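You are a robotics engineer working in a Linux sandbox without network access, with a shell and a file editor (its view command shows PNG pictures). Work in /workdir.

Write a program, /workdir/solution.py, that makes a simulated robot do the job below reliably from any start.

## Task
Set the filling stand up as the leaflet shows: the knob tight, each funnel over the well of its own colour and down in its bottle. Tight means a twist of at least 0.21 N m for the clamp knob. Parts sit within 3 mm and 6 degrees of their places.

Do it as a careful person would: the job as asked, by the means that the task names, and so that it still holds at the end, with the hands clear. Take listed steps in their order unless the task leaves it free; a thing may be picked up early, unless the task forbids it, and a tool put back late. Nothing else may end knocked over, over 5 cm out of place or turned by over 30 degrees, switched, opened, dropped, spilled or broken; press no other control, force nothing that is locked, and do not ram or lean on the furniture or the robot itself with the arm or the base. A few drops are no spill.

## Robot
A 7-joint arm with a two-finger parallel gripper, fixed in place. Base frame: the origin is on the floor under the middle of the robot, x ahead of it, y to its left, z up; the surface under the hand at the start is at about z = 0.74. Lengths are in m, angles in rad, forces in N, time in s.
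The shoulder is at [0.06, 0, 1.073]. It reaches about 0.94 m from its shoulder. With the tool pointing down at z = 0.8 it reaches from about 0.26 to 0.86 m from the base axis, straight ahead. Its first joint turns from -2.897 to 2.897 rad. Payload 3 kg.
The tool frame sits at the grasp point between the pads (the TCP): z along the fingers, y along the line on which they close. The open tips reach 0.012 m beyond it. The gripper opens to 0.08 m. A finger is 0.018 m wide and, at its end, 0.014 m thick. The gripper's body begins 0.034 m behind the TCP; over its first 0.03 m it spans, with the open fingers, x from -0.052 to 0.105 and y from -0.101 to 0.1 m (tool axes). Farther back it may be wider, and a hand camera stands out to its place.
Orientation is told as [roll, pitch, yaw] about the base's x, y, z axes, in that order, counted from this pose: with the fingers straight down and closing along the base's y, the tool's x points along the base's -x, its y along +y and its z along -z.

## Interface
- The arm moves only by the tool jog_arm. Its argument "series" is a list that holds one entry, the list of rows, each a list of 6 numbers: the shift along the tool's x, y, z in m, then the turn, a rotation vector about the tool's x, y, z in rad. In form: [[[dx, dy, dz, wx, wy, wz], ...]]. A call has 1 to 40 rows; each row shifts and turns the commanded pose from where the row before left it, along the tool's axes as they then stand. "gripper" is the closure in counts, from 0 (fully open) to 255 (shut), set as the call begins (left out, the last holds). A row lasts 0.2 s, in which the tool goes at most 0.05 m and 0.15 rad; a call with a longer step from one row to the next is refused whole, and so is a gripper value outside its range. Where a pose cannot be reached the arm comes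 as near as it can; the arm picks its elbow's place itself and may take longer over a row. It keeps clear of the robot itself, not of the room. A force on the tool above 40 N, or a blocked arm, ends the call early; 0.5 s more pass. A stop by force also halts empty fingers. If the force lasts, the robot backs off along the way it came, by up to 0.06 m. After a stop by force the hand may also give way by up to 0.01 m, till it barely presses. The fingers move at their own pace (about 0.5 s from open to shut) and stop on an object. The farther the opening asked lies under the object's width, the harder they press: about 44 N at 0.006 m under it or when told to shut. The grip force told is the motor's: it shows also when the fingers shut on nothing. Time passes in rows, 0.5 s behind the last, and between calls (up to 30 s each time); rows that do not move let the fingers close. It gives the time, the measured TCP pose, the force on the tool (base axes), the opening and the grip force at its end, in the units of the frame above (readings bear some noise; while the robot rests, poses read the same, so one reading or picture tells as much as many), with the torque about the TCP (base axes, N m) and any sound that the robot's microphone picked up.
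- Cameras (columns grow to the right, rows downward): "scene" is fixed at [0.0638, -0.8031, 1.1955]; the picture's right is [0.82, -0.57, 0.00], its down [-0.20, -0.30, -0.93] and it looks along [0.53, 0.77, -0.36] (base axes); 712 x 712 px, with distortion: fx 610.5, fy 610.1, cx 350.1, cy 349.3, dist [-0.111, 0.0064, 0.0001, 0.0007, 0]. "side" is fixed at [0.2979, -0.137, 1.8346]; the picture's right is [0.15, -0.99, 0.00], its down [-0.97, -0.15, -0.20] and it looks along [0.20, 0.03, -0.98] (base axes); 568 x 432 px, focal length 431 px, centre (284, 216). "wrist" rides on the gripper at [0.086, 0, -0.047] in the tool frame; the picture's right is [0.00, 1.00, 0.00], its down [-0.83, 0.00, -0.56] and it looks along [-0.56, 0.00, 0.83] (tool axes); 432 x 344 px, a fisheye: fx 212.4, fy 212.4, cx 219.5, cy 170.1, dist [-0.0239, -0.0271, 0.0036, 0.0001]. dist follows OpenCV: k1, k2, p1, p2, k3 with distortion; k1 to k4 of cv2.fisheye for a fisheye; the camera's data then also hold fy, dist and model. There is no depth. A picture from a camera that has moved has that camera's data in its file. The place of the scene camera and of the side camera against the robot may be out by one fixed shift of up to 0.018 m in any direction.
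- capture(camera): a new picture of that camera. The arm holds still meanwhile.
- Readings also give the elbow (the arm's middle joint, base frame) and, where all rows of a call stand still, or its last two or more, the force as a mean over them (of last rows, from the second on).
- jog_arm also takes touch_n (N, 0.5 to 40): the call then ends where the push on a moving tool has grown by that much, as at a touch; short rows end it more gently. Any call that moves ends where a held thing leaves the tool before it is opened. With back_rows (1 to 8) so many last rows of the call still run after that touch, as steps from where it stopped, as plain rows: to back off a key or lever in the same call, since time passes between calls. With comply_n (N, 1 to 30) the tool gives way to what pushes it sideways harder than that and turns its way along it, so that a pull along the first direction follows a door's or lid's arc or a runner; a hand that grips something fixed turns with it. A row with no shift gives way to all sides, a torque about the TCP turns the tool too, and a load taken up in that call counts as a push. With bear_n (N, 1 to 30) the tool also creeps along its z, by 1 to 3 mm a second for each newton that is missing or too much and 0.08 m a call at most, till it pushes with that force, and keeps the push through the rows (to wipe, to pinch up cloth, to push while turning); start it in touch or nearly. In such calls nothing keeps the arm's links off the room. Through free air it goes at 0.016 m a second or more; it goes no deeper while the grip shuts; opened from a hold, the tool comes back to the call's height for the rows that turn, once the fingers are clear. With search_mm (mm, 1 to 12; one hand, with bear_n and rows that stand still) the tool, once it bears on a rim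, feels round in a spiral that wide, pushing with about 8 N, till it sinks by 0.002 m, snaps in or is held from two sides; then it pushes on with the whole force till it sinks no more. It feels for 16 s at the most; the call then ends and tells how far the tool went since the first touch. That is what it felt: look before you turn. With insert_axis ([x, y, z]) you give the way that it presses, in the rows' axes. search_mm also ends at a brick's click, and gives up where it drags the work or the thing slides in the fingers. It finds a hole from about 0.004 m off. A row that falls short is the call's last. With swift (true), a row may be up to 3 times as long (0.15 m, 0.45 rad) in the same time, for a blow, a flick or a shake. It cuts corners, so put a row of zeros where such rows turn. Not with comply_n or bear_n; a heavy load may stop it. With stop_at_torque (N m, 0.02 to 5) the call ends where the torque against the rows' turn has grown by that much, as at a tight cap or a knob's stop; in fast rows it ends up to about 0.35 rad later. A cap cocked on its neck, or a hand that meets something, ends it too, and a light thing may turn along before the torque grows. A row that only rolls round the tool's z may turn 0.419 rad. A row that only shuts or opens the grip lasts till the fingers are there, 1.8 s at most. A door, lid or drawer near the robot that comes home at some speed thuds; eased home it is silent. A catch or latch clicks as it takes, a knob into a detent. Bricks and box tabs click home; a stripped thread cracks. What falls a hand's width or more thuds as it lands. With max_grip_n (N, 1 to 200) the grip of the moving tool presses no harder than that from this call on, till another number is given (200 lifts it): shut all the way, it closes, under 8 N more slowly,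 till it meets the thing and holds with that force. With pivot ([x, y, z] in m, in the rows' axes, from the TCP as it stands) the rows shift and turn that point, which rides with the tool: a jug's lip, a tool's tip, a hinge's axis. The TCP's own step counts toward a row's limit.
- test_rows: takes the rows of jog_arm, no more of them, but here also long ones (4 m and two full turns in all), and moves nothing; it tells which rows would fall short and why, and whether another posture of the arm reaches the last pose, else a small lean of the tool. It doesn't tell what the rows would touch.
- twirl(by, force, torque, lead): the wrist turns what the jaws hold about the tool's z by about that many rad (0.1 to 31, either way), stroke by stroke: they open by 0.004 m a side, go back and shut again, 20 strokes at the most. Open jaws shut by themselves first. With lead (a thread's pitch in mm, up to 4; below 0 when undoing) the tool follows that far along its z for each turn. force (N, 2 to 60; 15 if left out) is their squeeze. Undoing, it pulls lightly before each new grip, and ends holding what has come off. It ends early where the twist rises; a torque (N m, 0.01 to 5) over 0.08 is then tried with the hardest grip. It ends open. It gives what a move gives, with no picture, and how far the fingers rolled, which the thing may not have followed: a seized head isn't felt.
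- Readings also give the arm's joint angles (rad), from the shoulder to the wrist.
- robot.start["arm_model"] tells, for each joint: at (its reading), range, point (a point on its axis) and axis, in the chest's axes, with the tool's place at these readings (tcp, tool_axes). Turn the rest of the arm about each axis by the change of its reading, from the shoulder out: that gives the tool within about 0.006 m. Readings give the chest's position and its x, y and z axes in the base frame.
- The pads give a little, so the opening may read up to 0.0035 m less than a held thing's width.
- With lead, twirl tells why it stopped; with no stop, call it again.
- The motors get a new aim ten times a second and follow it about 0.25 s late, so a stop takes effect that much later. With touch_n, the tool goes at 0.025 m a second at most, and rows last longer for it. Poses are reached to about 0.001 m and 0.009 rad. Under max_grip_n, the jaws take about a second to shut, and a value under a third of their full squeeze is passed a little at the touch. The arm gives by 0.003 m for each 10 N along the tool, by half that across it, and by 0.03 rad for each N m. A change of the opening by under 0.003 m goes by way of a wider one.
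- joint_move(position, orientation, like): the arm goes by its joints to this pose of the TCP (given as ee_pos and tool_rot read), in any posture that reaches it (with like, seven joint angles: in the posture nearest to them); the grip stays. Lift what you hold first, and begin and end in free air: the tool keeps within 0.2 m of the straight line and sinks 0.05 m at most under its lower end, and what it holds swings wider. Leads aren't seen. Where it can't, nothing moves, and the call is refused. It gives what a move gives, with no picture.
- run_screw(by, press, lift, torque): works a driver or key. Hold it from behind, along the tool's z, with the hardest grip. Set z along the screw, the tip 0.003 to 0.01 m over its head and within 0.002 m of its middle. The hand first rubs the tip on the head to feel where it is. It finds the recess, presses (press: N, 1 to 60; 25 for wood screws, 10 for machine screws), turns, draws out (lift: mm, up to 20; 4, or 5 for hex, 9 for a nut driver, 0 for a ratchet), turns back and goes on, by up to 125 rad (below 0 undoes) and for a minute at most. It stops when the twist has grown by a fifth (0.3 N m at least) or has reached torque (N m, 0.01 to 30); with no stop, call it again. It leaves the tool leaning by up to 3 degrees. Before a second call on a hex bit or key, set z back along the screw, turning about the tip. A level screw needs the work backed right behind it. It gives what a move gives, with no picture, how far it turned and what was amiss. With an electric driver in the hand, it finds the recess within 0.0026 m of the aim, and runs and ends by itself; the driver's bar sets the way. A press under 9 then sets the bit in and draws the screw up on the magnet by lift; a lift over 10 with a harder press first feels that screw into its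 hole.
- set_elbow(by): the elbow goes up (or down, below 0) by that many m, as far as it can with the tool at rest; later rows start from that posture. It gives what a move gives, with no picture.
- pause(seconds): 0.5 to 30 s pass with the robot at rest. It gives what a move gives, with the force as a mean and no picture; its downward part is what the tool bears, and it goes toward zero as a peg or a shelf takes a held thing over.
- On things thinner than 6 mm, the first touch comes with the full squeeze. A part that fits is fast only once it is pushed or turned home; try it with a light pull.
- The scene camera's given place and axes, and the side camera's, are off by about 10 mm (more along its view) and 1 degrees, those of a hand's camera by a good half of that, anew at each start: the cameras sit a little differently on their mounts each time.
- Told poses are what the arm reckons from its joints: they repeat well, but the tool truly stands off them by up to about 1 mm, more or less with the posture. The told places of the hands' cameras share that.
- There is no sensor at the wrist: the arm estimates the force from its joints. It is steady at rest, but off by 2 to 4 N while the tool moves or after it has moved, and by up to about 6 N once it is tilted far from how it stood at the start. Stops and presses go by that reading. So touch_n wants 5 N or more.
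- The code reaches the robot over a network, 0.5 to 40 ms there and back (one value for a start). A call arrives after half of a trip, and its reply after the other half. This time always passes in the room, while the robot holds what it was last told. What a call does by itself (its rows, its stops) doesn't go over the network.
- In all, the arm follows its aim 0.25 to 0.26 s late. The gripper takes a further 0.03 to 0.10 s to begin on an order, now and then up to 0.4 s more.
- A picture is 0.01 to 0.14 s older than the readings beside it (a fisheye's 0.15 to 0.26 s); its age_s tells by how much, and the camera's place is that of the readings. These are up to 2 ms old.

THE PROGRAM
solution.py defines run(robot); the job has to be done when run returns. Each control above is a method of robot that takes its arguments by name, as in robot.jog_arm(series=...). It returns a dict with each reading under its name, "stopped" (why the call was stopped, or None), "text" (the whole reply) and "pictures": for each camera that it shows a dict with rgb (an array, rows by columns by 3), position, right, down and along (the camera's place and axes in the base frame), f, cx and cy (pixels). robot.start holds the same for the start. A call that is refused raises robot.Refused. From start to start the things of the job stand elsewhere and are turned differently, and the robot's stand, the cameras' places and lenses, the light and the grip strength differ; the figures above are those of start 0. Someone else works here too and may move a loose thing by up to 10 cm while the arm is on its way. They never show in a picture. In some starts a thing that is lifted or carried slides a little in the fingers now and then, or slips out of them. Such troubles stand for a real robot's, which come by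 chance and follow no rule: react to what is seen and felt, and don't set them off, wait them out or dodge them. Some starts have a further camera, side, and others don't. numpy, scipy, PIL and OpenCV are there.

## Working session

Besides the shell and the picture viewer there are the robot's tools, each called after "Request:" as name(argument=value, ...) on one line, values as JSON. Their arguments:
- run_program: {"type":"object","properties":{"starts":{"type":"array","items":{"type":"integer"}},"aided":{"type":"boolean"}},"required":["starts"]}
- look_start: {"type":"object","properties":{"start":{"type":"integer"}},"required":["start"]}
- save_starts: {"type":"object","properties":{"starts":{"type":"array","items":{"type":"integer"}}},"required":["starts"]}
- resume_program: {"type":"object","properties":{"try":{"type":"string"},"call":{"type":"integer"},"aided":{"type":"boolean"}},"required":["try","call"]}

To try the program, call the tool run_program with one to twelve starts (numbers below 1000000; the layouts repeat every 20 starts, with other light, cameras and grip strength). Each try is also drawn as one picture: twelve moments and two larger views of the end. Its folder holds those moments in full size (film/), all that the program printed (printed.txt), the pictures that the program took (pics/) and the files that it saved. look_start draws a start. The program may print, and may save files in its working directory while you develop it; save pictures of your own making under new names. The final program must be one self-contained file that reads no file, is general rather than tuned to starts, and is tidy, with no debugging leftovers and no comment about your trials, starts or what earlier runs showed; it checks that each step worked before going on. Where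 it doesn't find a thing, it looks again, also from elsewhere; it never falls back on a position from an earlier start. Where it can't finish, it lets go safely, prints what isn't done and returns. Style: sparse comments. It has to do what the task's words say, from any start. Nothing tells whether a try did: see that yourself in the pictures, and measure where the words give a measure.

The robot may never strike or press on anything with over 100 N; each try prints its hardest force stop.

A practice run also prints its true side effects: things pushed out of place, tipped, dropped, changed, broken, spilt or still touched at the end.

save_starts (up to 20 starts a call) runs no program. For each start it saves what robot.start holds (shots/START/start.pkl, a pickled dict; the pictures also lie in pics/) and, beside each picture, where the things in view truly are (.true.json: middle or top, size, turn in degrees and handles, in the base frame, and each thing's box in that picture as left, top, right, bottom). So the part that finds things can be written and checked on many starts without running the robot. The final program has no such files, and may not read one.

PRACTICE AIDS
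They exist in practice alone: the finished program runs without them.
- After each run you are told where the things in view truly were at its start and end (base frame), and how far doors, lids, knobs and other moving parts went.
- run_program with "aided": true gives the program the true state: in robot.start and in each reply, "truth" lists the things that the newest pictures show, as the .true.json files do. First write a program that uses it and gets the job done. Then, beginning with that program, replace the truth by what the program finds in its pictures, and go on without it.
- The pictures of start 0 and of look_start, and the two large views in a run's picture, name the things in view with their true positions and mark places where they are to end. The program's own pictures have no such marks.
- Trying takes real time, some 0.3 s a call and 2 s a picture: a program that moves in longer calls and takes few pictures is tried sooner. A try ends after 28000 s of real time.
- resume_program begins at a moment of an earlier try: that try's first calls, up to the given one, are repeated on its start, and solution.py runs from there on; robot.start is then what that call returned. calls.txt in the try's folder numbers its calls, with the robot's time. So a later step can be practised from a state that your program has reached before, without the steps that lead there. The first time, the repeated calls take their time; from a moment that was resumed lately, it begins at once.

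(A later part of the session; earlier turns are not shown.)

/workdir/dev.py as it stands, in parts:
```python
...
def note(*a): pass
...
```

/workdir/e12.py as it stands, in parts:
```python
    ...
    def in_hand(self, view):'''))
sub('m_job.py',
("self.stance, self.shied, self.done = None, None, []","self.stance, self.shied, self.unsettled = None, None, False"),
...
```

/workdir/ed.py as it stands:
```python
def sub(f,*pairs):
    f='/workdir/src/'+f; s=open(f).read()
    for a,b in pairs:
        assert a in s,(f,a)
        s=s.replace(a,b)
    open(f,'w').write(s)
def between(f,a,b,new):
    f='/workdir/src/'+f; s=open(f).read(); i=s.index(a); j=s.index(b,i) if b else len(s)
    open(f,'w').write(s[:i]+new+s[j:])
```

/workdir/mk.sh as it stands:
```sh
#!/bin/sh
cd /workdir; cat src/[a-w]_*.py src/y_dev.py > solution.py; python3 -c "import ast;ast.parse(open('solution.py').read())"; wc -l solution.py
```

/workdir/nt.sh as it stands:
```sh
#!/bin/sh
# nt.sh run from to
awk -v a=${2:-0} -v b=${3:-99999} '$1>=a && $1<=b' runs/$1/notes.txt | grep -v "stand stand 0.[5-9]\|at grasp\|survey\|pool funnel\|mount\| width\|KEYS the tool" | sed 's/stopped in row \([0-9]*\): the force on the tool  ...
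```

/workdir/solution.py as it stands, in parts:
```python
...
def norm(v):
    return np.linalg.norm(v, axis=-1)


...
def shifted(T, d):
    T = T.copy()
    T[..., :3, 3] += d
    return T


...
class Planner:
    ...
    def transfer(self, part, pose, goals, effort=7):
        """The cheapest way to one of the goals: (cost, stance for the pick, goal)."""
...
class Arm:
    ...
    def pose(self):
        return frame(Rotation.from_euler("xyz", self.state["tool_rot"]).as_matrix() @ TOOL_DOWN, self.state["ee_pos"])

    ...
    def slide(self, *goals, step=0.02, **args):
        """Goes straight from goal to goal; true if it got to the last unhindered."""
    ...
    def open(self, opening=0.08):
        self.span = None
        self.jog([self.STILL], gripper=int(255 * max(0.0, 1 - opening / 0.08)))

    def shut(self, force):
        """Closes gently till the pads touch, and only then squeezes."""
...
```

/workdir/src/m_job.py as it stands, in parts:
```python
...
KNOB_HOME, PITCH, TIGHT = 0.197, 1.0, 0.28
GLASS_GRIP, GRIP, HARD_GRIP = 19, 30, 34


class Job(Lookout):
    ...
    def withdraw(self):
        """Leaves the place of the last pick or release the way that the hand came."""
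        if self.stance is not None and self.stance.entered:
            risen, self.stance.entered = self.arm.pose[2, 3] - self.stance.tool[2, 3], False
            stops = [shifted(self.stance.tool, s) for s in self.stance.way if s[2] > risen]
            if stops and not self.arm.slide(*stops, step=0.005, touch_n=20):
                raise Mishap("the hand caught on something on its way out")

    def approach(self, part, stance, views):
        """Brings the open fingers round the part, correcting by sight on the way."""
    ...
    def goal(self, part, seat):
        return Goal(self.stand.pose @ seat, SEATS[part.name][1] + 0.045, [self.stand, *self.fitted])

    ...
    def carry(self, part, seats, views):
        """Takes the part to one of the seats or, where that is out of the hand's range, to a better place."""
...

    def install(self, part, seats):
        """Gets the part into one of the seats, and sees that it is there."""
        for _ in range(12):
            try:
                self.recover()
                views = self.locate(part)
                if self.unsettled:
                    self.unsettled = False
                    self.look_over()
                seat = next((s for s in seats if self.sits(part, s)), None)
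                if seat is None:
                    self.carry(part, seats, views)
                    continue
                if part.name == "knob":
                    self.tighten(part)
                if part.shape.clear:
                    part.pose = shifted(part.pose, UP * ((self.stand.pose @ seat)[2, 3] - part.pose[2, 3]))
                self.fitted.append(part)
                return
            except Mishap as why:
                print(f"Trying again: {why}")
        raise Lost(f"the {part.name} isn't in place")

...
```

View /workdir/runs/032_start153/film.png

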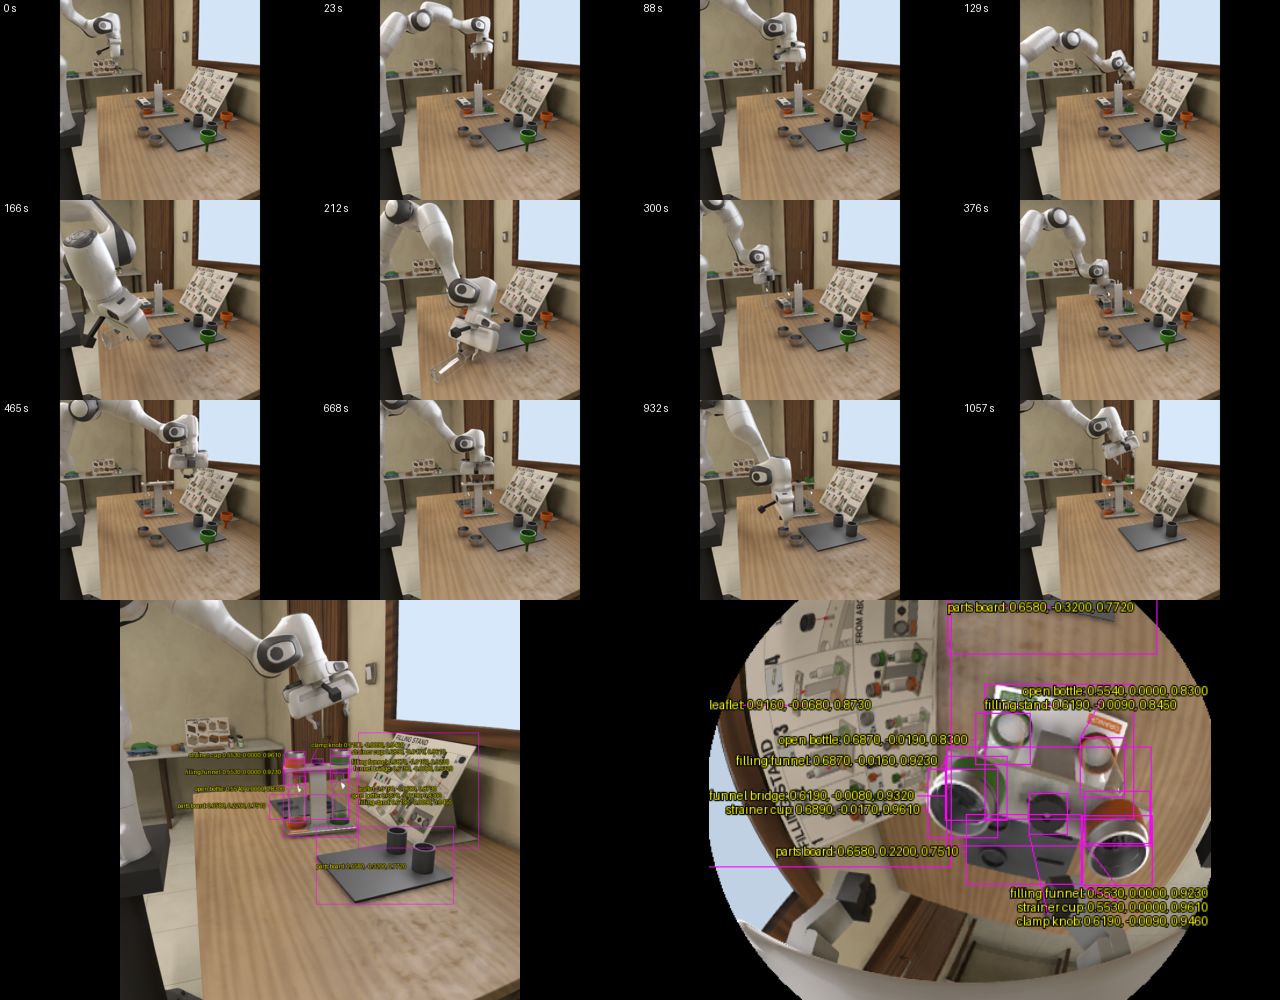

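```bash
cd /workdir && sed -n 1,380p src/j_plan.py
```

```text
def grasps_across(width, lo, hi, leans, floor=-99, ceiling=999, balance=None, slide=0, final=True):
    """Many grasps across the stretch from lo to hi of a part's axis (mm, degrees); the pads keep
    between floor and ceiling. Gives their tool poses in the part's frame, widths, flaws and `final`."""
    rng, n = np.random.default_rng(0), 16000
    plain = np.meshgrid(np.arange(-135, 136, 15), np.arange(0, 360, 15), np.linspace(lo - 5, hi + 5, 11), [0], [0])
    wild = (rng.uniform(-150, 150, n), rng.uniform(0, 360, n), rng.uniform(lo - 9, hi + 9, n),
            rng.uniform(-8, 8, n), rng.uniform(-slide, slide, n))
    lean, turn, h, x, along = (np.r_[a.ravel(), b] for a, b in zip(plain, wild))
    c, s = np.cos(np.radians(lean)), np.sin(np.radians(lean))
    t = np.linspace(lo, hi, hi - lo + 1)[:, None] - h
    u, w = x * c + t * s, x * s - t * c
    overlap = ((np.abs(u) <= 6) & (w >= -6) & (w <= 9)).sum(0)
    below, above = np.where(c > 0, 12, -9) * c + 9 * np.abs(s), np.where(c > 0, 9, -12) * c + 9 * np.abs(s)
    k = (overlap > 3) & (h - below > floor) & (h + above < ceiling)
    k &= (np.abs(lean) >= leans[0]) & (np.abs(lean) <= leans[1])
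    flaw = np.maximum(1 - overlap / 10, 0) + 0.04 * np.abs(x) + 0.008 * np.abs(along)
    flaw += 0.003 * np.abs(h - (lo + hi) / 2) if balance is None else 0.015 * np.abs(h - balance)
    tools = frame(rot_z(np.radians(np.round(turn / 180) * 180 if slide else turn))) @ \
        frame(rot_y(np.radians(lean)) @ TOOL_DOWN, np.c_[x + along, 0 * x, h] / 1000)
    return tools[k], np.full(k.sum(), width / 1000), flaw[k], np.full(k.sum(), final)


def grasps_along(lo, hi, radius):
    """Makeshift grasps that pinch a rim along the part's axis, between the heights lo and hi (mm)."""
    turn, flip = (a.ravel() for a in np.meshgrid(np.radians(np.arange(0, 360, 5)), [0, np.pi]))
    inward = frame([[0, 0, -1], [-1, 0, 0], [0, 1, 0]], np.array([radius, 0, (lo + hi) / 2]) / 1000)
    tools = frame(rot_z(turn)) @ inward @ frame(rot_z(flip))
    return tools, np.full(len(tools), (hi - lo) / 1000), np.ones(len(tools)), np.zeros(len(tools), bool)


RIM = (54, 80)
GRASPS = {name: [np.concatenate(column) for column in zip(*bands)] for name, bands in {
    "bottle": [grasps_across(26, 129, 154, (0, 100), floor=128),
               grasps_across(49, 6, 106, (40, 140), balance=70, final=False)],
    "bridge": [grasps_across(52, 0, 10, (0, 50), slide=50)],
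    "knob": [grasps_across(31, 6, 18, (0, 110), floor=0), grasps_across(31, 6, 18, (110, 150), final=False)],
    "funnel": [grasps_across(58, *RIM, (0, 150)),
               grasps_across(11, 2, 28, (40, 150), ceiling=30, balance=55, final=False), grasps_along(*RIM, 32.5)],
    "cup": [grasps_across(54.6, 21, 33, (0, 150), floor=21.5),
            grasps_across(49.6, 3, 17, (110, 150), ceiling=17.3, final=False)]}.items()}
ARM_SPAN = 0.7194
RESTS = {"bottle": (0, SIDE), "bridge": (0,), "knob": (0,), "funnel": (1.27,), "cup": (0, 1.3)}


def clasps(part, grasps, widths):
    """Whether the shut hand meets the part with its pads alone."""
    hand = hand_balls(widths)
    return (part.shape.sdf(apply(grasps, hand[..., :3])) - hand[..., 3]).min(-1) > -0.0012


def lean_cost(tools):
    lean = np.arccos(np.clip(-tools[..., 2, 2], -1, 1))
    return np.where(lean < 1.7, 0.3 * lean + 0.4 * lean ** 2, np.inf)


def squared(part, pose, heading):
    """The same pose of a turned part, with its x axis in the upright plane through its axis."""
    if part.name == "bridge":
        return pose
    axis = pose[:3, 2]
    y = unit(np.cross(axis, rot_z(heading)[:, 0] if abs(axis[2]) > 0.999 else UP))
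    return frame(np.c_[np.cross(y, axis), y, axis], pose[:3, 3])


def centred(part, grip):
    """The part's pose in the tool's frame, once the pads have squared it up between them."""
    a = grip[:3, 1] if part.name == "bridge" else grip[:3, 2]
    endwise = abs(a[1]) > 0.7
    b = np.array([0, np.sign(a[1]), 0]) if endwise else unit(a * [1, 0, 1])
    height = np.mean(RIM) / 1000 if endwise and part.name == "funnel" else np.clip(inv(grip)[2, 3], 0, part.shape.hi[2])
    pivot = apply(grip, height * UP[None])[0]
    return nudge(grip, pivot, np.r_[0, -pivot[1], 0, rotvec(turn_between(a, b))])


def novel(stance, tried, angle, height):
    """Notes the stance's grasp among those tried, unless one of them is alike in lean and in height."""
    G = stance.grasp
    mark = np.array([np.arctan2(G[2, 0], -G[2, 2]) / angle, G[2, 3] / height])
    if any(norm(mark - m) < 1 for m in tried):
        return False
    tried.append(mark)
    return True


class Stance:
    """The tool at a part that lies at `pose`, the shifts by which it leaves, and the posture at their end."""

    def __init__(self, cost, pose, tool, way, q, width, opening):
        self.cost, self.pose, self.tool, self.way, self.q = cost, pose, tool, way, q
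        self.width, self.opening, self.grasp, self.entered = width, opening, inv(pose) @ tool, False


class Goal:
    """Where a part is to go: down into a seat from `rise` over it, or just onto the table."""

    def __init__(self, pose, rise=None, fixture=()):
        self.pose, self.rise, self.fixture = pose, rise, fixture


class Planner:
    def __init__(self, kin, scene):
        self.kin, self.scene = kin, scene
        p, a = kin.point, kin.axis
        wrist = np.array([(0, -0.005), (0, 0.04), (0, 0.08), (-0.06, 0.08), (-0.11, 0.06), (-0.16, 0.025)])
        self.links = [(3, np.array([p[3], p[4] - 0.34 * a[4], p[4] - 0.27 * a[4], p[4] - 0.2 * a[4]]), 0.065),
                      (4, p[4] + wrist @ a[4:6], 0.054),
                      (5, kin.tool[:3, 3] - np.outer([0.2, 0.24], kin.tool[:3, 2]), 0.05)]

    def heading(self, P):
        return np.arctan2(P[..., 1] - self.kin.shoulder[1], P[..., 0] - self.kin.shoulder[0])

    def postures(self, tools, swivel=0.0):
        q = np.tile([0, 0.3, 0, 1.9, 0, 0.9, 0.0], (len(tools), 1))
        q[:, 0], q[:, 2] = self.heading(tools[:, :3, 3] - 0.2 * tools[:, :3, 2]) - 0.6 * swivel, swivel
        R = np.swapaxes(self.kin.fk(q)[:, :3, :3], 1, 2) @ tools[:, :3, :3]
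        middle = (self.kin.lo[6] + self.kin.hi[6]) / 2
        q[:, 6] = middle + wrap(np.arctan2(R[:, 1, 0] - R[:, 0, 1], R[:, 0, 0] + R[:, 1, 1]) - middle)
        return self.kin.ik(tools, q, margin=0.1)

    @staticmethod
    def stretch(elbow):
        return np.where(elbow > 0.58, 2 * np.maximum(1.15 - elbow, 0) ** 2, np.inf)

    def reach_left(self, tools):
        """How much farther the arm could reach than to these tool poses, from the lengths of its links alone."""
        d = tools[:, :3, 3] - 0.207 * tools[:, :3, 2] - self.kin.shoulder
        axial = (d * tools[:, :3, 2]).sum(1)
        return ARM_SPAN - np.hypot(axial, np.sqrt(np.maximum((d * d).sum(1) - axial ** 2, 0)) - 0.088)

    def least_stretch(self, tools):
        return self.stretch(0.467 + 2 * np.arccos(np.minimum(1 - self.reach_left(tools) / ARM_SPAN, 1)))

    def strain(self, q):
        room = np.minimum(q - self.kin.lo, self.kin.hi - q)
        return 6 * (np.maximum(0.4 - room, 0) ** 2).sum(-1) + self.stretch(q[..., 3])

    def link_gap(self, q, skip=()):
        chain = self.kin.chain(q)
        P = np.concatenate([apply(chain[k], points) for k, points, _ in self.links], -2)
        radii = np.concatenate([np.full(len(points), r) for _, points, r in self.links])
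        return self.scene.clearance(P, radii, skip)

    def gap(self, q, load, skip=()):
        return np.minimum(self.link_gap(q, skip), self.scene.gap(self.kin.fk(q), load, skip))

    def hand_gap(self, part, pose, tools, openings):
        """The hand's room towards the part itself, and towards everything else."""
        hand = hand_balls(openings)
        P = apply(tools, hand[..., :3])
        return (part.at(pose).sdf(P) - hand[..., 3]).min(-1), self.scene.clearance(P, hand[..., 3], [part], 0.015)

    def openings(self, part, pose, tools, widths):
        """How far the fingers can open at each tool pose, and a price for tight quarters."""
        cost, opening = np.full(len(tools), np.inf), np.zeros(len(tools))
        k = np.flatnonzero(self.scene.gap(tools, PALM[PALM[:, 3] > 0.013], [part], 0.002) > 0.0015)
        for spare, price in ((0.009, 0.5), (0.014, 0.2), (0.022, 0)):
            k = k[np.minimum(*self.hand_gap(part, pose, tools[k], widths[k] + spare)) > 0.0015]
            room, raised = (self.hand_gap(part, pose, shifted(tools[k], z * UP), widths[k] + spare)[1]
                            for z in (0, 0.012))
            tight = price + 1.6 * (1 - raised / 0.015) ** 2 + 150 * np.maximum(0.004 - room, 0)
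            opening[k] = np.where(tight < cost[k], widths[k] + spare, opening[k])
            cost[k] = np.minimum(cost[k], tight)
        return cost, opening

    def dodge(self, load, skip):
        """The sideways shift, if any, that keeps a part clear of an overhang as it is lifted."""
        around = rot_z(np.radians(np.arange(0, 360, 30)))[:, :, 0]
        shifts = np.vstack([np.zeros(3), 0.004 * around, 0.008 * around])
        room = [self.scene.gap(frame(None, shifts + h * UP), load, skip, 0.004) for h in (0.02, 0.035, 0.05)]
        return shifts[np.argmax(np.min(room, 0))]

    def stances(self, part, goal, tools, widths, prior, play=0.0):
        """The usable ones of the tool poses at the part, were it at the goal, with the cheapest first."""
        cost, opening = self.openings(part, goal.pose, tools, widths + play)
        cost += prior
        k = np.argsort(cost)[:np.isfinite(cost).sum()]
        k = np.r_[k[:30], k[30::len(k) // 30 + 1]]
        load, skip = part_balls(part.shape, goal.pose), [part, *goal.fixture]
        back = unit(UP - tools[:, :3, 2] + 1e-6)
        lift = 0 * back + 0.02 * UP + (self.dodge(load, skip) if len(k) and goal.rise is None else 0)
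        ways = np.stack([lift, lift + 0.08 * back if goal.rise is None else 0 * back + goal.rise * UP], 1)
        stops = [0 * back] + [lift + s * (ways[:, 1] - lift) for s in np.linspace(0, 1, 6)]
        sunk = min(0.002, self.scene.gap(np.eye(4), load, skip) - 0.001)
        k = k[np.minimum(*self.hand_gap(part, goal.pose, shifted(tools[k], lift[k] / 2), opening[k])) > 0]
        for shifts in stops[1:]:
            k = k[np.minimum(*self.hand_gap(part, goal.pose, shifted(tools[k], shifts[k]), opening[k])) > 0.0015]
            k = k[self.scene.gap(frame(None, shifts[k]), load, skip, 0.01) > sunk]
        found = []
        for swivels in ((0,), (-1.3, -0.7, 0.7, 1.3)):
            i, swivel = np.repeat(k, len(swivels)), np.tile(swivels, len(k))
            q, ok = self.postures(tools[i], swivel)
            extra = np.zeros(len(i))
            for shifts in stops[::2]:
                i, q, extra, swivel = i[ok], q[ok], extra[ok], swivel[ok]
                q, ok = self.kin.ik(shifted(tools[i], shifts[i]), q, margin=0.08, steps=15)
                room = self.link_gap(q, [part])
                extra = np.maximum(extra, self.strain(q) + np.maximum(1 - room / 0.04, 0) + 0.3 * np.abs(swivel))
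                ok &= (room > 0.01) & (extra < np.inf)
            found += [Stance(cost[j] + e, goal.pose, tools[j], ways[j], posture, widths[j], opening[j])
                      for j, posture, e in zip(i[ok], q[ok], extra[ok])]
            if not len(k) or any(s.cost < cost[k].min() + 0.5 for s in found):
                break
        return sorted(found, key=lambda s: s.cost)

    def placing(self, part, goal, grasp, width):
        """The stances for bringing the part to the goal in this grasp, turned any way that makes no odds."""
        turns = frame(rot_z(np.radians(np.arange(0, 360, 180 if part.name == "bridge" else 10))))
        tools = squared(part, goal.pose, self.heading(goal.pose[:3, 3])) @ turns @ inv(centred(part, inv(grasp)))
        tools = tools[np.isfinite(lean_cost(tools) + self.least_stretch(tools))]
        return self.stances(part, goal, tools, np.full(len(tools), width), lean_cost(tools))

    def wiggled(self, part, pose, tools, widths, prior):
        """Stances near these grasps, shifted and skewed round by round towards more room and reach."""
        rng, limits = np.random.default_rng(0), np.array([0.002, 0.004, 0.002, 0.3, 0.12, 0.3])
        q, ok = self.postures(shifted(tools, 0.05 * unit(self.kin.shoulder - pose[:3, 3])))
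        k, x, prior = np.flatnonzero(ok), np.zeros((ok.sum(), 6)), prior + np.minimum(self.strain(q), 2)
        if not len(k):
            return []
        for scatter in 0.4 * 0.85 ** np.arange(14):
            x = np.clip(x + rng.normal(0, scatter, x.shape) * limits, -limits, limits)
            moved, skew = tools[k] @ frame(rot(x[:, 3:]), x[:, :3]), np.hypot(x[:, 3], x[:, 5])
            room = np.minimum(*self.hand_gap(part, pose, moved, widths[k] + 0.009 + 0.03 * skew))
            cost = prior[k] + 4 * skew + 100 * np.hypot(x[:, 0], x[:, 2])
            best = np.argsort(0.001 * cost - np.minimum(np.minimum(room, self.reach_left(moved) + 0.001), 0.005))[:60]
            k, x = k[best].repeat(10), x[best].repeat(10, 0)
        return self.stances(part, Goal(pose), moved[best], widths[k[::10]], cost[best], 0.03 * skew[best])

    def picks(self, part, pose, final, effort):
        """Yields a least cost and stances for taking the part up, batch by batch, the likeliest first."""
        grasps, widths, flaws, finals = GRASPS[part.name]
        tools = squared(part, pose, self.heading(pose[:3, 3])) @ grasps
        prior = flaws + lean_cost(tools)
        prior[apply(tools, hand_balls(0.03)[::7, :3])[..., 2].min(1) < self.scene.level + 0.002] = np.inf
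        fit_for_use = prior + (np.where(finals, lean_cost(grasps), np.inf) if final else 0)
        rank = fit_for_use + self.least_stretch(tools)
        for k in np.split(np.argsort(rank)[:np.isfinite(rank).sum()], [120, 500, 1400, 3000, 5500, 9000])[:effort]:
            k = k[clasps(part, grasps[k], widths[k])]
            if len(k):
                yield rank[k[0]], self.stances(part, Goal(pose), tools[k], widths[k], prior[k])
        for width in np.unique(widths) if effort > 6 else ():
            k = np.flatnonzero((widths == width) & (fit_for_use < np.inf) & (self.reach_left(tools) > -0.04))
            k = k[::len(k) // 1500 + 1]
            k = k[clasps(part, grasps[k], widths[k])]
            if len(k):
                yield 0, self.wiggled(part, pose, tools[k], widths[k], prior[k])

    def transfer(self, part, pose, goals, effort=7):
        """The cheapest way to one of the goals: (cost, stance for the pick, goal)."""
        best, tried = (np.inf, None, None), []
        for least, stances in self.picks(part, pose, True, effort):
            for pick in stances:
                if pick.cost + 0.15 < best[0] and len(tried) < 4 * effort and novel(pick, tried, 0.2, 0.004):
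                    for goal in goals:
                        place = self.placing(part, goal, pick.grasp, pick.width)
                        if place and pick.cost + place[0].cost < best[0]:
                            best = (pick.cost + place[0].cost, pick, goal)
            if best[0] < least + 0.7:
                break
        return best

    def free_spots(self, part, count):
        """Roomy places on the table within easy reach."""
        P = spread_over(self.scene.table, 0.02, 0.11)
        others = [b for b in self.scene.bodies if b is not part]
        room = np.min([b.sdf(P + 0.01 * UP) - 0.06 * (b.name == "stand") for b in others], 0)
        far = norm(P[:, :2] - self.kin.shoulder[:2])
        score, spots = np.minimum(room, 0.15) - 0.4 * np.abs(far - 0.55) - 0.04 * norm(P - part.middle), []
        for k in np.argsort(-score):
            if room[k] > part.shape.reach and len(spots) < count and all(norm(P[k] - s) > 0.1 for s in spots):
                spots.append(P[k])
        return spots

    def rests(self, part):
        """Goals on free table, in the ways in which the part can lie, and in empty holders."""
        rests = []
        for tilt in (SIDE, SIDE + 0.25) if part.pose[2, 2] < -0.5 else RESTS[part.name]:
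            yaws = np.radians(np.arange(0, 360 if tilt else 180 if part.name == "bridge" else 1, 45))
            rests += [Goal(shifted(resting(part.shape, tilt, self.heading(p) + yaw), p + 0.002 * UP))
                      for p in self.free_spots(part, 2) for yaw in yaws]
        for board in self.scene.named("tube board") if part.name == "funnel" else ():
            for holder in board.shape.parts[1:]:
                pose = shifted(board.pose @ holder.pose, 0.01 * UP)
                if all(norm(f.pose[:2, 3] - pose[:2, 3]) > 0.05 for f in self.scene.named("funnel")):
                    rests.append(Goal(pose, 0.09, [board]))
        return rests

    def rest_for(self, part, grasp, width):
        """The handiest place to put the part down as it is held."""
        tilt = np.arccos(np.clip(part.pose[2, 2], -1, 1))
        makeshifts = [Goal(shifted(resting(part.shape, tilt, self.heading(p) + yaw), p + 0.002 * UP))
                      for p in self.free_spots(part, 3) for yaw in (0, SIDE, np.pi, -SIDE)]
        for rests in (self.rests(part), makeshifts):
            costs = [min([s.cost for s in self.placing(part, rest, grasp, width)] + [np.inf]) for rest in rests]
            if min(costs + [np.inf]) < np.inf:
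                return rests[np.argmin(costs)]
        return None

    def staging(self, part, goals):
        """The cheapest way to a free place on the table from which one of the goals can be reached."""
        best, tried, onward, rests = (np.inf, None, None), [], {}, self.rests(part)
        for least, stances in self.picks(part, part.pose, False, 7):
            for pick in stances:
                if pick.cost + 1.5 > best[0] or not novel(pick, tried, 0.25 if best[1] else 0.07, 0.02):
                    continue
                ways = [(s.cost, rest) for rest in rests for s in self.placing(part, rest, pick.grasp, pick.width)[:1]]
                for cost, rest in sorted(ways, key=lambda w: w[0])[:6]:
                    if rest not in onward and pick.cost + cost + 0.5 < best[0]:
                        changed = abs(rest.pose[2, 2] - part.pose[2, 2]) > 0.5
                        onward[rest] = min(self.transfer(part, rest.pose, goals, 2)[0], 8 - 2 * changed)
                    if pick.cost + cost + onward.get(rest, np.inf) < best[0]:
                        best = (pick.cost + cost + onward[rest], pick, rest)
            if best[0] < least + 2.5:
                break
        return best

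    def route(self, start, goal, load, skip=()):
        """Postures to go by; the room kept around the arm widens away from both ends."""
        ends = np.array([start, goal])
        tips, gaps = self.kin.fk(ends), np.minimum(self.gap(ends, load, skip), 0.02) - 0.003
        inward = -rot_z(self.heading(tips[:, :3, 3]))[:, :, 0]
        raised = [ends] + [self.kin.ik(shifted(tips, h * UP + r * inward), ends, 0.1)[0]
                           for h, r in ((0.07, 0), (0.14, 0), (0.15, 0.06), (0.26, 0.12))]
        routes = [[start] + [a[0]] * (a is not ends) + [b[1]] * (b is not ends) + [goal]
                  for a in raised for b in raised]
        vias = np.random.default_rng(0).normal(ends.mean(0) - [0, 0.6, 0, 0, 0, 0, 0], 0.4, (40, 7))
        detours = [[start, raised[i % 5][0], np.clip(via, self.kin.lo + 0.2, self.kin.hi - 0.2), raised[i % 5][1], goal]
                   for i, via in enumerate(vias)]
        known = {}

        def clear(a, b, slope, most):
            key = a.tobytes() + b.tobytes()
            if key not in known:
                q = np.linspace(a, b, int(norm((b - a) * [1, 1, 0.7, 0.7, 0.4, 0.4, 0.2]) / 0.025) + 2)
                known[key] = self.gap(q, load, skip), norm(self.kin.fk(q)[:, None, :3, 3] - tips[:, :3, 3])
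            room, away = known[key]
            return (room >= np.minimum((gaps + slope * away).min(1), most)).all()

        def cost(way):
            """Short ways are best; what is carried had better stay low and over the table."""
            length = (norm(np.diff(way, axis=0)) + 0.1).sum() + 2 * sum(q[1] < -0.7 for q in way)
            if len(load) == len(HAND):
                return length
            table, path = self.scene.table, self.kin.fk(np.linspace(way[:-1], way[1:], 6))[..., :3, 3]
            P = apply(inv(table.pose), path.reshape(-1, 3))
            return length + 10 * P[:, 2].max() + 20 * max(0.12 + (np.abs(P[:, :2]) - table.shape.hi[:2]).max(), 0)

        first = (routes, 0.35, 0.07) if len(load) == len(HAND) else (routes, 0.22, 0.045)
        for options, slope, most in (first, (routes, 0.1, 0.03),
                                     (routes + detours, 0.05, 0.02), (routes + detours, 0.02, 0.008)):
            for way in sorted(options, key=cost):
                if all(clear(a, b, slope, most) for a, b in zip(way, way[1:])):
                    return way[1:]
        return None

    def outlooks(self, body, distance, count, camera, q, load):
        """Postures from which the camera sees the body well, from different sides."""
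        options = [0, -0.35], np.radians(np.arange(0, 360, 30)), [0, 0.3], [1, 1.3]
        lean, yaw, pitch, far = (a.ravel() for a in np.meshgrid(*options))
        R = rot_z(self.heading(body.middle)) @ rot_y(lean) @ rot_z(yaw) @ rot_y(pitch) @ TOOL_DOWN
        along = R @ camera[:3, 2]
        eyes = body.middle - distance * far[:, None] * along
        tools = frame(R, eyes - R @ camera[:3, 3])
        postures, ok = self.postures(tools)
        cost = np.where(ok & (self.gap(postures, load) > 0.03), self.strain(postures), np.inf)
        cost += 2 * (far - 1) + 3 * np.maximum(along[:, 2] + 0.75, 0)
        P, others = apply(body.pose, body.shape.skin(body.shape.reach / 2.5)), self.scene.near(body, 0.1)
        for k in np.flatnonzero(cost < np.inf):
            hidden = [b.hides(eyes[k], P, -0.001) for b in others if not b.shape.clear]
            cost[k] += 2 * np.any(hidden, 0).mean() if hidden else 0
        chosen, taken = [], []
        for _ in range(count):
            alike = sum(2.5 * np.exp(-(norm(along - d) / 0.55) ** 2) for d in taken)
            total = cost + alike + 0.15 * norm(postures - (chosen[-1] if chosen else q))
            k = np.argmin(total)
            if total[k] < np.inf:
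                chosen.append(postures[k])
                taken.append(along[k])
        return chosen
```

```bash
cd /workdir && export OMP_NUM_THREADS=1 OPENBLAS_NUM_THREADS=1 && python3 - <<'E'
from ed import sub
sub('m_job.py',
('''GLASS_GRIP, GRIP, HARD_GRIP = 19, 30, 34
''','''GLASS_GRIP, GRIP, HARD_GRIP = 19, 30, 34
CENTRED = 0.0022
'''),
('''    def install(self, part, seats):
        """Gets the part into one of the seats, and sees that it is there."""
        for _ in range(12):
''','''    def centre(self, part, seat, views):
        """Eases a part that sits to one side of its seat over, without lifting it; true if it did so."""
        shift = ((self.stand.pose @ seat)[:3, 3] - part.pose[:3, 3]) * [1, 1, 0]
        if norm(shift) < CENTRED:
            return False
        _, stance, _ = self.planner.transfer(part, part.pose, [self.goal(part, seat)], 2)
        note("centre", part, shift * 1000, stance and stance.cost, stance and stance.grasp[:3, 3] * 1000)
        if stance is None:
            return False
        self.approach(part, stance, views)
        self.arm.shut(GLASS_GRIP)
        self.arm.slide(shifted(stance.tool, shift), step=0.0005, touch_n=9)
        note("eased", (self.arm.pose[:3, 3] - stance.tool[:3, 3]) * 1000, self.arm.state["wrist_force"], self.arm.opening)
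        self.arm.open(stance.opening)
        self.withdraw()
        return True

    def install(self, part, seats):
        """Gets the part into one of the seats, and sees that it is there."""
        nudges = 2 if part.name in ("funnel", "cup") else 0
        for _ in range(12):
'''),
('''                    self.carry(part, seats, views)
                    continue
                if part.name == "knob":
''','''                    self.carry(part, seats, views)
                    continue
                nudges -= 1
                if nudges >= 0 and self.centre(part, seat, views):
                    continue
                if part.name == "knob":
'''),
('''        nudges = 2 if part.name in ("funnel", "cup") else 0
        for _ in range(12):''','''        nudges = 2 if part.name in ("funnel", "cup") else 0
        for _ in range(14):'''))
E
./mk.sh; echo "CENTRED = 0.0007" >> solution.py
```

```text
2217 solution.py
```

Request:
run_program(starts=[149,153,163,155])

```text
start 149: the program ran to its end; ended at 1334 s after 785 calls; force stops 0; side effects: none; picture: runs/033_start149/film.png
truly, at the start (base frame, m): filling stand middle [0.657, 0.227, 0.845], turned -81.0 degrees; funnel bridge middle [0.562, 0.57, 0.765], turned -94.0 degrees; open bottle middle [0.685, 0.361, 0.774], turned -9.0 degrees; filling funnel middle [0.666, -0.072, 0.788], turned 89.0 degrees; strainer cup middle [0.819, -0.166, 0.756], turned 102.0 degrees; open bottle middle [0.509, 0.343, 0.817], turned -131.0 degrees; filling funnel middle [0.825, -0.044, 0.78], turned -142.0 degrees; strainer cup middle [0.593, -0.103, 0.764], turned -88.0 degrees; clamp knob middle [0.522, 0.245, 0.749], turned -146.0 degrees
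truly, at the end (base frame, m): filling stand middle [0.657, 0.227, 0.845], turned -81.0 degrees; funnel bridge middle [0.657, 0.228, 0.932], turned -81.0 degrees; open bottle middle [0.667, 0.159, 0.83], turned 122.0 degrees; filling funnel middle [0.647, 0.296, 0.923], turned 30.0 degrees; strainer cup middle [0.668, 0.16, 0.961], turned 127.0 degrees; open bottle middle [0.646, 0.294, 0.83], turned -144.0 degrees; filling funnel middle [0.668, 0.161, 0.923], turned -127.0 degrees; strainer cup middle [0.646, 0.295, 0.961], turned -49.0 degrees; clamp knob middle [0.657, 0.227, 0.946], turned 148.0 degrees; parts board middle [0.658, -0.02, 0.772], turned -90.0 degrees; leaflet middle [0.904, 0.239, 0.873], turned -91.0 degrees
Trying again: the knob seems to have moved
Trying again: the knob has slid to the edge of the pads
The knob is down and bears a twist of 0.55 N m.
Trying again: the part has slipped
The stand is set up.
cpu 121 calls 785 t 1334

start 153: the program ran to its end; ended at 1299 s after 731 calls; force stops 0; side effects: none; picture: runs/033_start153/film.png
truly, at the start (base frame, m): filling stand middle [0.617, -0.002, 0.845], turned -7.0 degrees; funnel bridge middle [0.583, 0.22, 0.765], turned -90.0 degrees; open bottle middle [0.863, 0.302, 0.764], turned -82.0 degrees; filling funnel middle [0.852, -0.334, 0.78], turned -8.0 degrees; strainer cup middle [0.482, -0.344, 0.756], turned 54.0 degrees; open bottle middle [0.457, 0.229, 0.817], turned -171.0 degrees; filling funnel middle [0.647, -0.468, 0.78], turned 48.0 degrees; strainer cup middle [0.454, -0.245, 0.756], turned 44.0 degrees; clamp knob middle [0.717, -0.183, 0.749], turned -138.0 degrees; parts board middle [0.658, 0.22, 0.751], turned -90.0 degrees
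truly, at the end (base frame, m): filling stand middle [0.681, -0.059, 0.845], turned -6.0 degrees; funnel bridge middle [0.682, -0.059, 0.932], turned 174.0 degrees; open bottle middle [0.615, -0.052, 0.83], turned 47.0 degrees; filling funnel middle [0.615, -0.051, 0.923], turned 17.0 degrees; strainer cup middle [0.749, -0.066, 0.961], turned 88.0 degrees; open bottle middle [0.75, -0.067, 0.83], turned -177.0 degrees; filling funnel middle [0.75, -0.066, 0.923], turned 122.0 degrees; strainer cup middle [0.615, -0.052, 0.961], turned 70.0 degrees; clamp knob middle [0.681, -0.059, 0.946], turned -170.0 degrees; leaflet middle [0.916, -0.068, 0.873], turned -94.0 degrees; parts board middle [0.658, -0.32, 0.772], turned -90.0 degrees
Trying again: the stand seems to have moved
The knob is down and bears a twist of 0.67 N m.
The stand is set up.
cpu 130 calls 731 t 1299

start 163: the program ran to its end; ended at 1070 s after 601 calls; force stops 0; side effects: none; picture: runs/033_start163/film.png
truly, at the start (base frame, m): filling stand middle [0.308, 0.553, 0.845], turned 137.0 degrees; funnel bridge middle [0.115, 0.78, 0.765], turned -45.0 degrees; open bottle middle [0.228, 0.776, 0.825], turned 25.0 degrees; filling funnel middle [0.547, 0.306, 0.788], turned -151.0 degrees; strainer cup middle [0.429, 0.621, 0.756], turned 49.0 degrees; open bottle middle [0.098, 0.487, 0.817], turned -179.0 degrees; filling funnel middle [0.694, 0.533, 0.78], turned -64.0 degrees; strainer cup middle [0.432, 0.32, 0.756], turned 75.0 degrees; clamp knob middle [0.595, 0.472, 0.757], turned 11.0 degrees
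truly, at the end (base frame, m): filling stand middle [0.308, 0.553, 0.845], turned 136.0 degrees; funnel bridge middle [0.308, 0.553, 0.932], turned -43.0 degrees; open bottle middle [0.259, 0.601, 0.83], turned -24.0 degrees; filling funnel middle [0.358, 0.506, 0.923], turned -132.0 degrees; strainer cup middle [0.259, 0.6, 0.961], turned 71.0 degrees; open bottle middle [0.359, 0.506, 0.83], turned 150.0 degrees; filling funnel middle [0.259, 0.601, 0.923], turned -122.0 degrees; strainer cup middle [0.357, 0.507, 0.961], turned 94.0 degrees; clamp knob middle [0.308, 0.553, 0.946], turned 4.0 degrees; parts board middle [0.168, 0.833, 0.751], turned -45.0 degrees
The knob is down and bears a twist of 0.62 N m.
The stand is set up.
cpu 100 calls 601 t 1070

start 155: the program ran to its end; ended at 1394 s after 798 calls; force stops 0; side effects: none; picture: runs/033_start155/film.png
truly, at the start (base frame, m): filling stand middle [0.658, -0.099, 0.845], turned -95.0 degrees; funnel bridge middle [0.564, 0.171, 0.765], turned -96.0 degrees; open bottle middle [0.833, 0.182, 0.817], turned -94.0 degrees; filling funnel middle [0.776, -0.523, 0.78], turned -38.0 degrees; strainer cup middle [0.485, -0.218, 0.756], turned 87.0 degrees; open bottle middle [0.694, 0.355, 0.764], turned -179.0 degrees; filling funnel middle [0.56, -0.533, 0.78], turned -133.0 degrees; strainer cup middle [0.616, -0.34, 0.764], turned -173.0 degrees; clamp knob middle [0.642, -0.248, 0.75], turned 132.0 degrees
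truly, at the end (base frame, m): filling stand middle [0.657, -0.099, 0.845], turned -95.0 degrees; funnel bridge middle [0.658, -0.099, 0.932], turned -94.0 degrees; open bottle middle [0.663, -0.033, 0.83], turned -147.0 degrees; filling funnel middle [0.664, -0.032, 0.923], turned -29.0 degrees; strainer cup middle [0.663, -0.032, 0.961], turned 118.0 degrees; open bottle middle [0.652, -0.167, 0.83], turned 159.0 degrees; filling funnel middle [0.653, -0.167, 0.923], turned -37.0 degrees; strainer cup middle [0.652, -0.166, 0.961], turned -150.0 degrees; clamp knob middle [0.657, -0.099, 0.946], turned 57.0 degrees; parts board middle [0.658, -0.37, 0.772], turned -90.0 degrees; leaflet middle [0.899, -0.109, 0.873], turned -90.0 degrees
The knob is down and bears a twist of 0.69 N m.
Trying again: the part has slipped
Trying again: the cup seems to have moved
The stand is set up.
cpu 132 calls 798 t 1394
```

```bash
cd /workdir && for s in 149 153 163 155; do echo == $s; grep -E "PRINT|centre|eased|sits (fun|cup)|find again|^[0-9]+ over bottle.*; [0-9.]+ [0-9.]+$" runs/033_start$s/notes.txt | cut -c1-150; done; ./nt.sh 033_start153 60 215 160
```

```text
== 149
263 PRINT Trying again: the knob seems to have moved
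290 find again knob 0.22 knob 0.95 at[0.481, 0.324, 0.748] t1.5;
321 PRINT Trying again: the knob has slid to the edge of the pads
423 PRINT The knob is down and bears a twist of 0.55 N m.
450 PRINT Trying again: the part has slipped
478 find again funnel 0.22 funnel 0.71 at[0.657, -0.042, 0.767] t67.4;
540 sits funnel [0.78, -0.19, 0.07] 4.183e-06
540 centre funnel 0.78 at[0.646, 0.294, 0.923] t0.0; [0.06, 0.8, -0.0] 1.549e-08 [0.0, 0.0, 67.0]
553 eased [0.23, 0.06, 0.59] [2.2, -1.6, 2.4] 0.0557
564 sits funnel [0.47, -0.66, -0.18] 4.183e-06
564 centre funnel 0.79 at[0.646, 0.294, 0.923] t0.0; [0.58, 0.57, 0.0] 1.549e-08 [0.0, 0.0, 67.0]
577 eased [0.29, 0.91, 0.78] [2.7, -1.4, 2.9] 0.0557
588 sits funnel [-0.79, -0.28, 0.15] 4.005e-06
640 sits funnel [-0.35, -0.44, -0.18] 4.83e-06
699 sits cup [-1.44, 0.28, -0.33] 5.533e-06
699 centre cup 0.74 at[0.646, 0.296, 0.962] t0.0; [-0.04, -1.46, 0.0] 0.1198 [0.0, 0.0, 33.6]
712 eased [-0.02, -1.38, 0.04] [0.6, -2.3, 2.1] 0.0519
724 sits cup [-0.39, 0.11, -0.58] 5.533e-06
785 sits cup [-0.01, -0.39, -0.73] 4.978e-06
785 PRINT The stand is set up.
785 PRINT cpu 121 calls 785 t 1334
== 153
142 PRINT Trying again: the stand seems to have moved
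192 find again stand 0.22 stand 0.73 at[0.683, -0.058, 0.847] t0.0;
438 PRINT The knob is down and bears a twist of 0.67 N m.
486 sits funnel [-0.37, -0.28, -0.46] 1.708e-06
535 sits funnel [0.07, -0.56, -0.29] 1.909e-06
583 sits cup [1.04, 0.66, -1.36] 3.415e-06
583 centre cup 0.75 at[0.615, -0.051, 0.961] t0.0; [-1.11, -0.54, 0.0] 0.1198 [0.0, 0.0, 33.6]
596 eased [-0.89, -0.36, 0.31] [0.0, 0.5, 2.9] 0.0522
608 sits cup [1.03, -0.28, -0.74] 3.415e-06
608 centre cup 0.78 at[0.615, -0.052, 0.961] t0.0; [-0.99, 0.39, 0.0] 0.1198 [0.0, 0.0, 33.6]
621 eased [-0.67, -0.05, 0.24] [1.1, 0.4, 1.8] 0.0522
633 sits cup [1.39, -0.08, -0.69] 3.307e-06
681 sits cup [0.99, -0.7, -0.56] 3.078e-06
681 centre cup 0.75 at[0.751, -0.067, 0.961] t0.0; [-0.91, 0.81, 0.0] 0.1198 [0.0, 0.0, 33.6]
694 eased [0.05, 0.98, -0.27] [0.8, 0.8, 1.7] 0.0533
706 sits cup [1.6, 0.24, -0.69] 3.195e-06
706 centre cup 0.76 at[0.751, -0.066, 0.961] t0.0; [-1.62, -0.06, 0.0] 0.1198 [0.0, 0.0, 33.6]
719 eased [-2.2, -0.06, 0.11] [1.9, 0.9, 2.9] 0.0533
731 sits cup [0.1, -0.17, -0.58] 3.307e-06
731 PRINT The stand is set up.
731 PRINT cpu 130 calls 731 t 1299
== 163
303 PRINT The knob is down and bears a twist of 0.62 N m.
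352 sits funnel [0.17, -1.22, 0.42] 0
352 centre funnel 0.78 at[0.358, 0.508, 0.923] t0.0; [-0.72, -1.01, -0.0] 0 [0.0, 0.0, 67.0]
364 eased [0.02, -0.38, 0.44] [2.0, -0.6, 3.8] 0.0573
376 sits funnel [0.31, -1.23, 0.49] 0
376 centre funnel 0.80 at[0.359, 0.508, 0.924] t0.0; [-0.63, -1.1, -0.0] 4.47e-09 [0.0, 0.0, 67.0]
388 eased [-0.28, -1.2, 0.55] [-0.2, -0.4, 4.1] 0.056
400 sits funnel [-0.43, -0.37, 0.38] 8.538e-07
449 sits funnel [0.21, -0.06, 0.39] 0
498 sits cup [0.76, 0.42, 0.19] 1.708e-06
498 centre cup 0.77 at[0.357, 0.507, 0.962] t0.0; [0.84, -0.22, -0.0] 0.1198 [0.0, 0.0, 33.6]
510 eased [0.94, -0.15, 0.37] [0.1, -2.2, 4.6] 0.0533
522 sits cup [-0.13, -1.01, 0.06] 1.479e-06
522 centre cup 0.77 at[0.358, 0.507, 0.962] t0.0; [-0.79, -0.64, -0.0] 0.1198 [0.0, 0.0, 33.6]
536 eased [-0.9, -0.44, 0.36] [0.3, 1.1, 0.4] 0.0532
548 sits cup [0.48, -0.05, 0.08] 2.091e-06
601 sits cup [-0.06, 0.46, 0.19] 2.7e-06
601 PRINT The stand is set up.
601 PRINT cpu 100 calls 601 t 1070
== 155
168 find again knob 0.18
329 PRINT The knob is down and bears a twist of 0.69 N m.
355 PRINT Trying again: the part has slipped
381 find again funnel 0.22 funnel 0.68 at[0.512, -0.563, 0.759] t66.9;
430 sits funnel [-0.52, 0.56, -0.07] 4.436e-06
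430 centre funnel 0.79 at[0.653, -0.166, 0.923] t0.0; [-0.6, -0.47, 0.0] 1.483e-08 [0.0, 0.0, 67.0]
442 eased [0.08, -0.43, 0.21] [1.3, 0.3, 0.0] 0.0551
454 sits funnel [-0.59, 0.75, -0.34] 4.436e-06
454 centre funnel 0.79 at[0.653, -0.166, 0.923] t0.0; [-0.79, -0.52, 0.0] 1.549e-08 [0.0, 0.0, 67.0]
467 eased [-0.55, -0.76, 0.47] [-0.7, -0.7, -0.2] 0.0551
479 sits funnel [-0.22, 0.51, -0.24] 4.183e-06
531 sits funnel [-0.73, -0.91, -0.02] 4.353e-06
531 centre funnel 0.77 at[0.662, -0.03, 0.923] t0.0; [0.85, -0.8, 0.0] 1.483e-08 [0.0, 0.0, 67.0]
543 eased [1.05, -0.91, 0.22] [1.3, -0.3, 0.2] 0.0562
555 sits funnel [0.4, 0.42, -0.45] 4.436e-06
602 sits cup [-0.29, 0.96, -0.61] 4.353e-06
602 centre cup 0.79 at[0.664, -0.031, 0.962] t0.0; [-0.99, -0.2, 0.0] 0.1198 [0.0, 0.0, 33.6]
615 eased [-0.6, -0.1, 0.52] [0.4, -0.5, 1.1] 0.0536
627 sits cup [-0.09, 0.76, -0.64] 4.518e-06
627 centre cup 0.78 at[0.664, -0.031, 0.961] t0.0; [-0.76, -0.02, 0.0] 0.1198 [0.0, 0.0, 33.6]
640 eased [-0.92, -0.39, 0.11] [0.1, -0.9, -0.3] 0.0533
652 sits cup [0.39, 0.12, -0.65] 4.676e-06
672 PRINT Trying again: the cup seems to have moved
702 find again cup 0.22 cup 0.73 at[0.598, -0.417, 0.763] t0.6;
750 sits cup [0.28, 0.64, -0.51] 4.598e-06
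750 centre cup 0.79 at[0.652, -0.167, 0.962] t0.0; [-0.62, 0.33, 0.0] 0.1198 [0.0, 0.0, 33.6]
762 eased [-1.13, 0.58, 0.15] [0.7, -1.2, 2.7] 0.0518
773 sits cup [-0.47, -0.54, -0.5] 4.518e-06
773 centre cup 0.76 at[0.651, -0.166, 0.961] t0.0; [0.5, -0.51, 0.0] 0.1198 [0.0, 0.0, 33.6]
786 eased [0.35, -0.57, 0.08] [-0.1, -0.2, -0.5] 0.0518
798 sits cup [-0.53, 0.02, -0.53] 4.518e-06
798 PRINT The stand is set up.
798 PRINT cpu 132 calls 798 t 1394
68 confirm bottle 0.39 at[0.864 0.303 0.765] t90.2; (1.2mm 0.2deg)
68 plan 1.695 None 23.42 [-0.57 0.04 58.53]
72 approach bottle 0.35 at[0.864 0.303 0.765] t90.2; 0.2176 0.9321 (0.2mm 0.1deg)
75 approach bottle 0.35 at[0.864 0.303 0.765] t90.3; 0.3334 0.8247 (0.7mm 0.3deg)
83 held bottle 0.1132 0.4797 0.3665 [0.71 0.68 1.89] (2.5mm 0.3deg)
87 held bottle 0.1205 0.4658 0.2568 [0.73 0.7 1.95] (2.5mm 0.3deg)
91 held bottle 0.1739 0.286 0.112 [-0.42 0.46 -1.97] (0.6mm 1.5deg)
95 held bottle 0.2219 0.3084 0.05573 [-0.13 0.51 -0.95] (0.6mm 0.5deg)
97 put down bottle 0.39 at[0.403 0.434 0.763] t89.9; touch 18
110 confirm bottle 0.43 at[0.404 0.429 0.765] t89.8; (5.4mm 0.6deg)
110 plan 0.972 0.063 44.8 [0.0 -0.0 145.0]
115 approach bottle 0.44 at[0.404 0.429 0.765] t89.7; 0.4383 0.9724 (0.2mm 0.1deg)
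118 approach bottle 0.45 at[0.405 0.429 0.765] t89.6; 0.4797 0.9655 (0.4mm 0.3deg)
126 held bottle 0.4195 0.5032 0.08369 [0.37 0.49 -1.38] (1.1mm 1.5deg)
130 held bottle 0.4291 0.5169 0.0586 [0.54 0.49 -1.26] (1.2mm 1.7deg)
138 held bottle 0.217 0.3093 0.09228 [-1.37 0.87 0.91] (2.7mm 0.7deg)
142 held bottle 0.2395 0.3171 0.07104 [-2.63 1.07 1.2] (3.0mm 0.1deg)
142 stand stand 0.09 at[0.615 -0.008 0.845] t0.0; (6.7mm 0.7deg)
142 PRINT Trying again: the stand seems to have moved
147 held bottle 0.201 0.3606 0.1595 [3.37 0.12 0.38] (4.4mm 4.4deg)
151 held bottle 0.2252 0.3761 0.1322 [3.43 0.11 0.4] (4.5mm 4.4deg)
153 put down bottle 0.43 at[0.402 0.433 0.818] t0.4; touch 18
167 confirm bottle 0.37 at[0.401 0.43 0.818] t0.0; (2.9mm 0.4deg)
178 stand stand 0.03 at[0.618 -0.01 0.846] t0.0; (7.9mm 0.1deg)
192 pool stand 0.73 at[0.683 -0.058 0.847] t0.0; stand 0.73 at[0.682 -0.059 0.846] t0.0; stand 0.00 at[0.662 -0.102 0.845] t0.0;
192 find again stand 0.22 stand 0.73 at[0.683 -0.058 0.847] t0.0;
203 plan 1.63e-08 0.063 8.538e-07 [0.0 0.0 141.5]
208 approach bottle 0.35 at[0.401 0.43 0.818] t0.0; 0.2841 0.9068 (0.0mm 0.0deg)
211 approach bottle 0.33 at[0.401 0.43 0.819] t0.0; 0.2371 0.9565 (0.3mm 0.0deg)
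```

```bash
cd /workdir && ./mk.sh && cp -r src bak/src_v12 && tail -3 solution.py | cut -c1-80
```

```text
2217 solution.py
    finally:
        print('cpu %.0f calls %d t %.0f'%(time.process_time(),len(LOG),max([l[2]
        if type(robot).__name__!='R': pickle.dump(dict(start=robot.start,log=LOG
```

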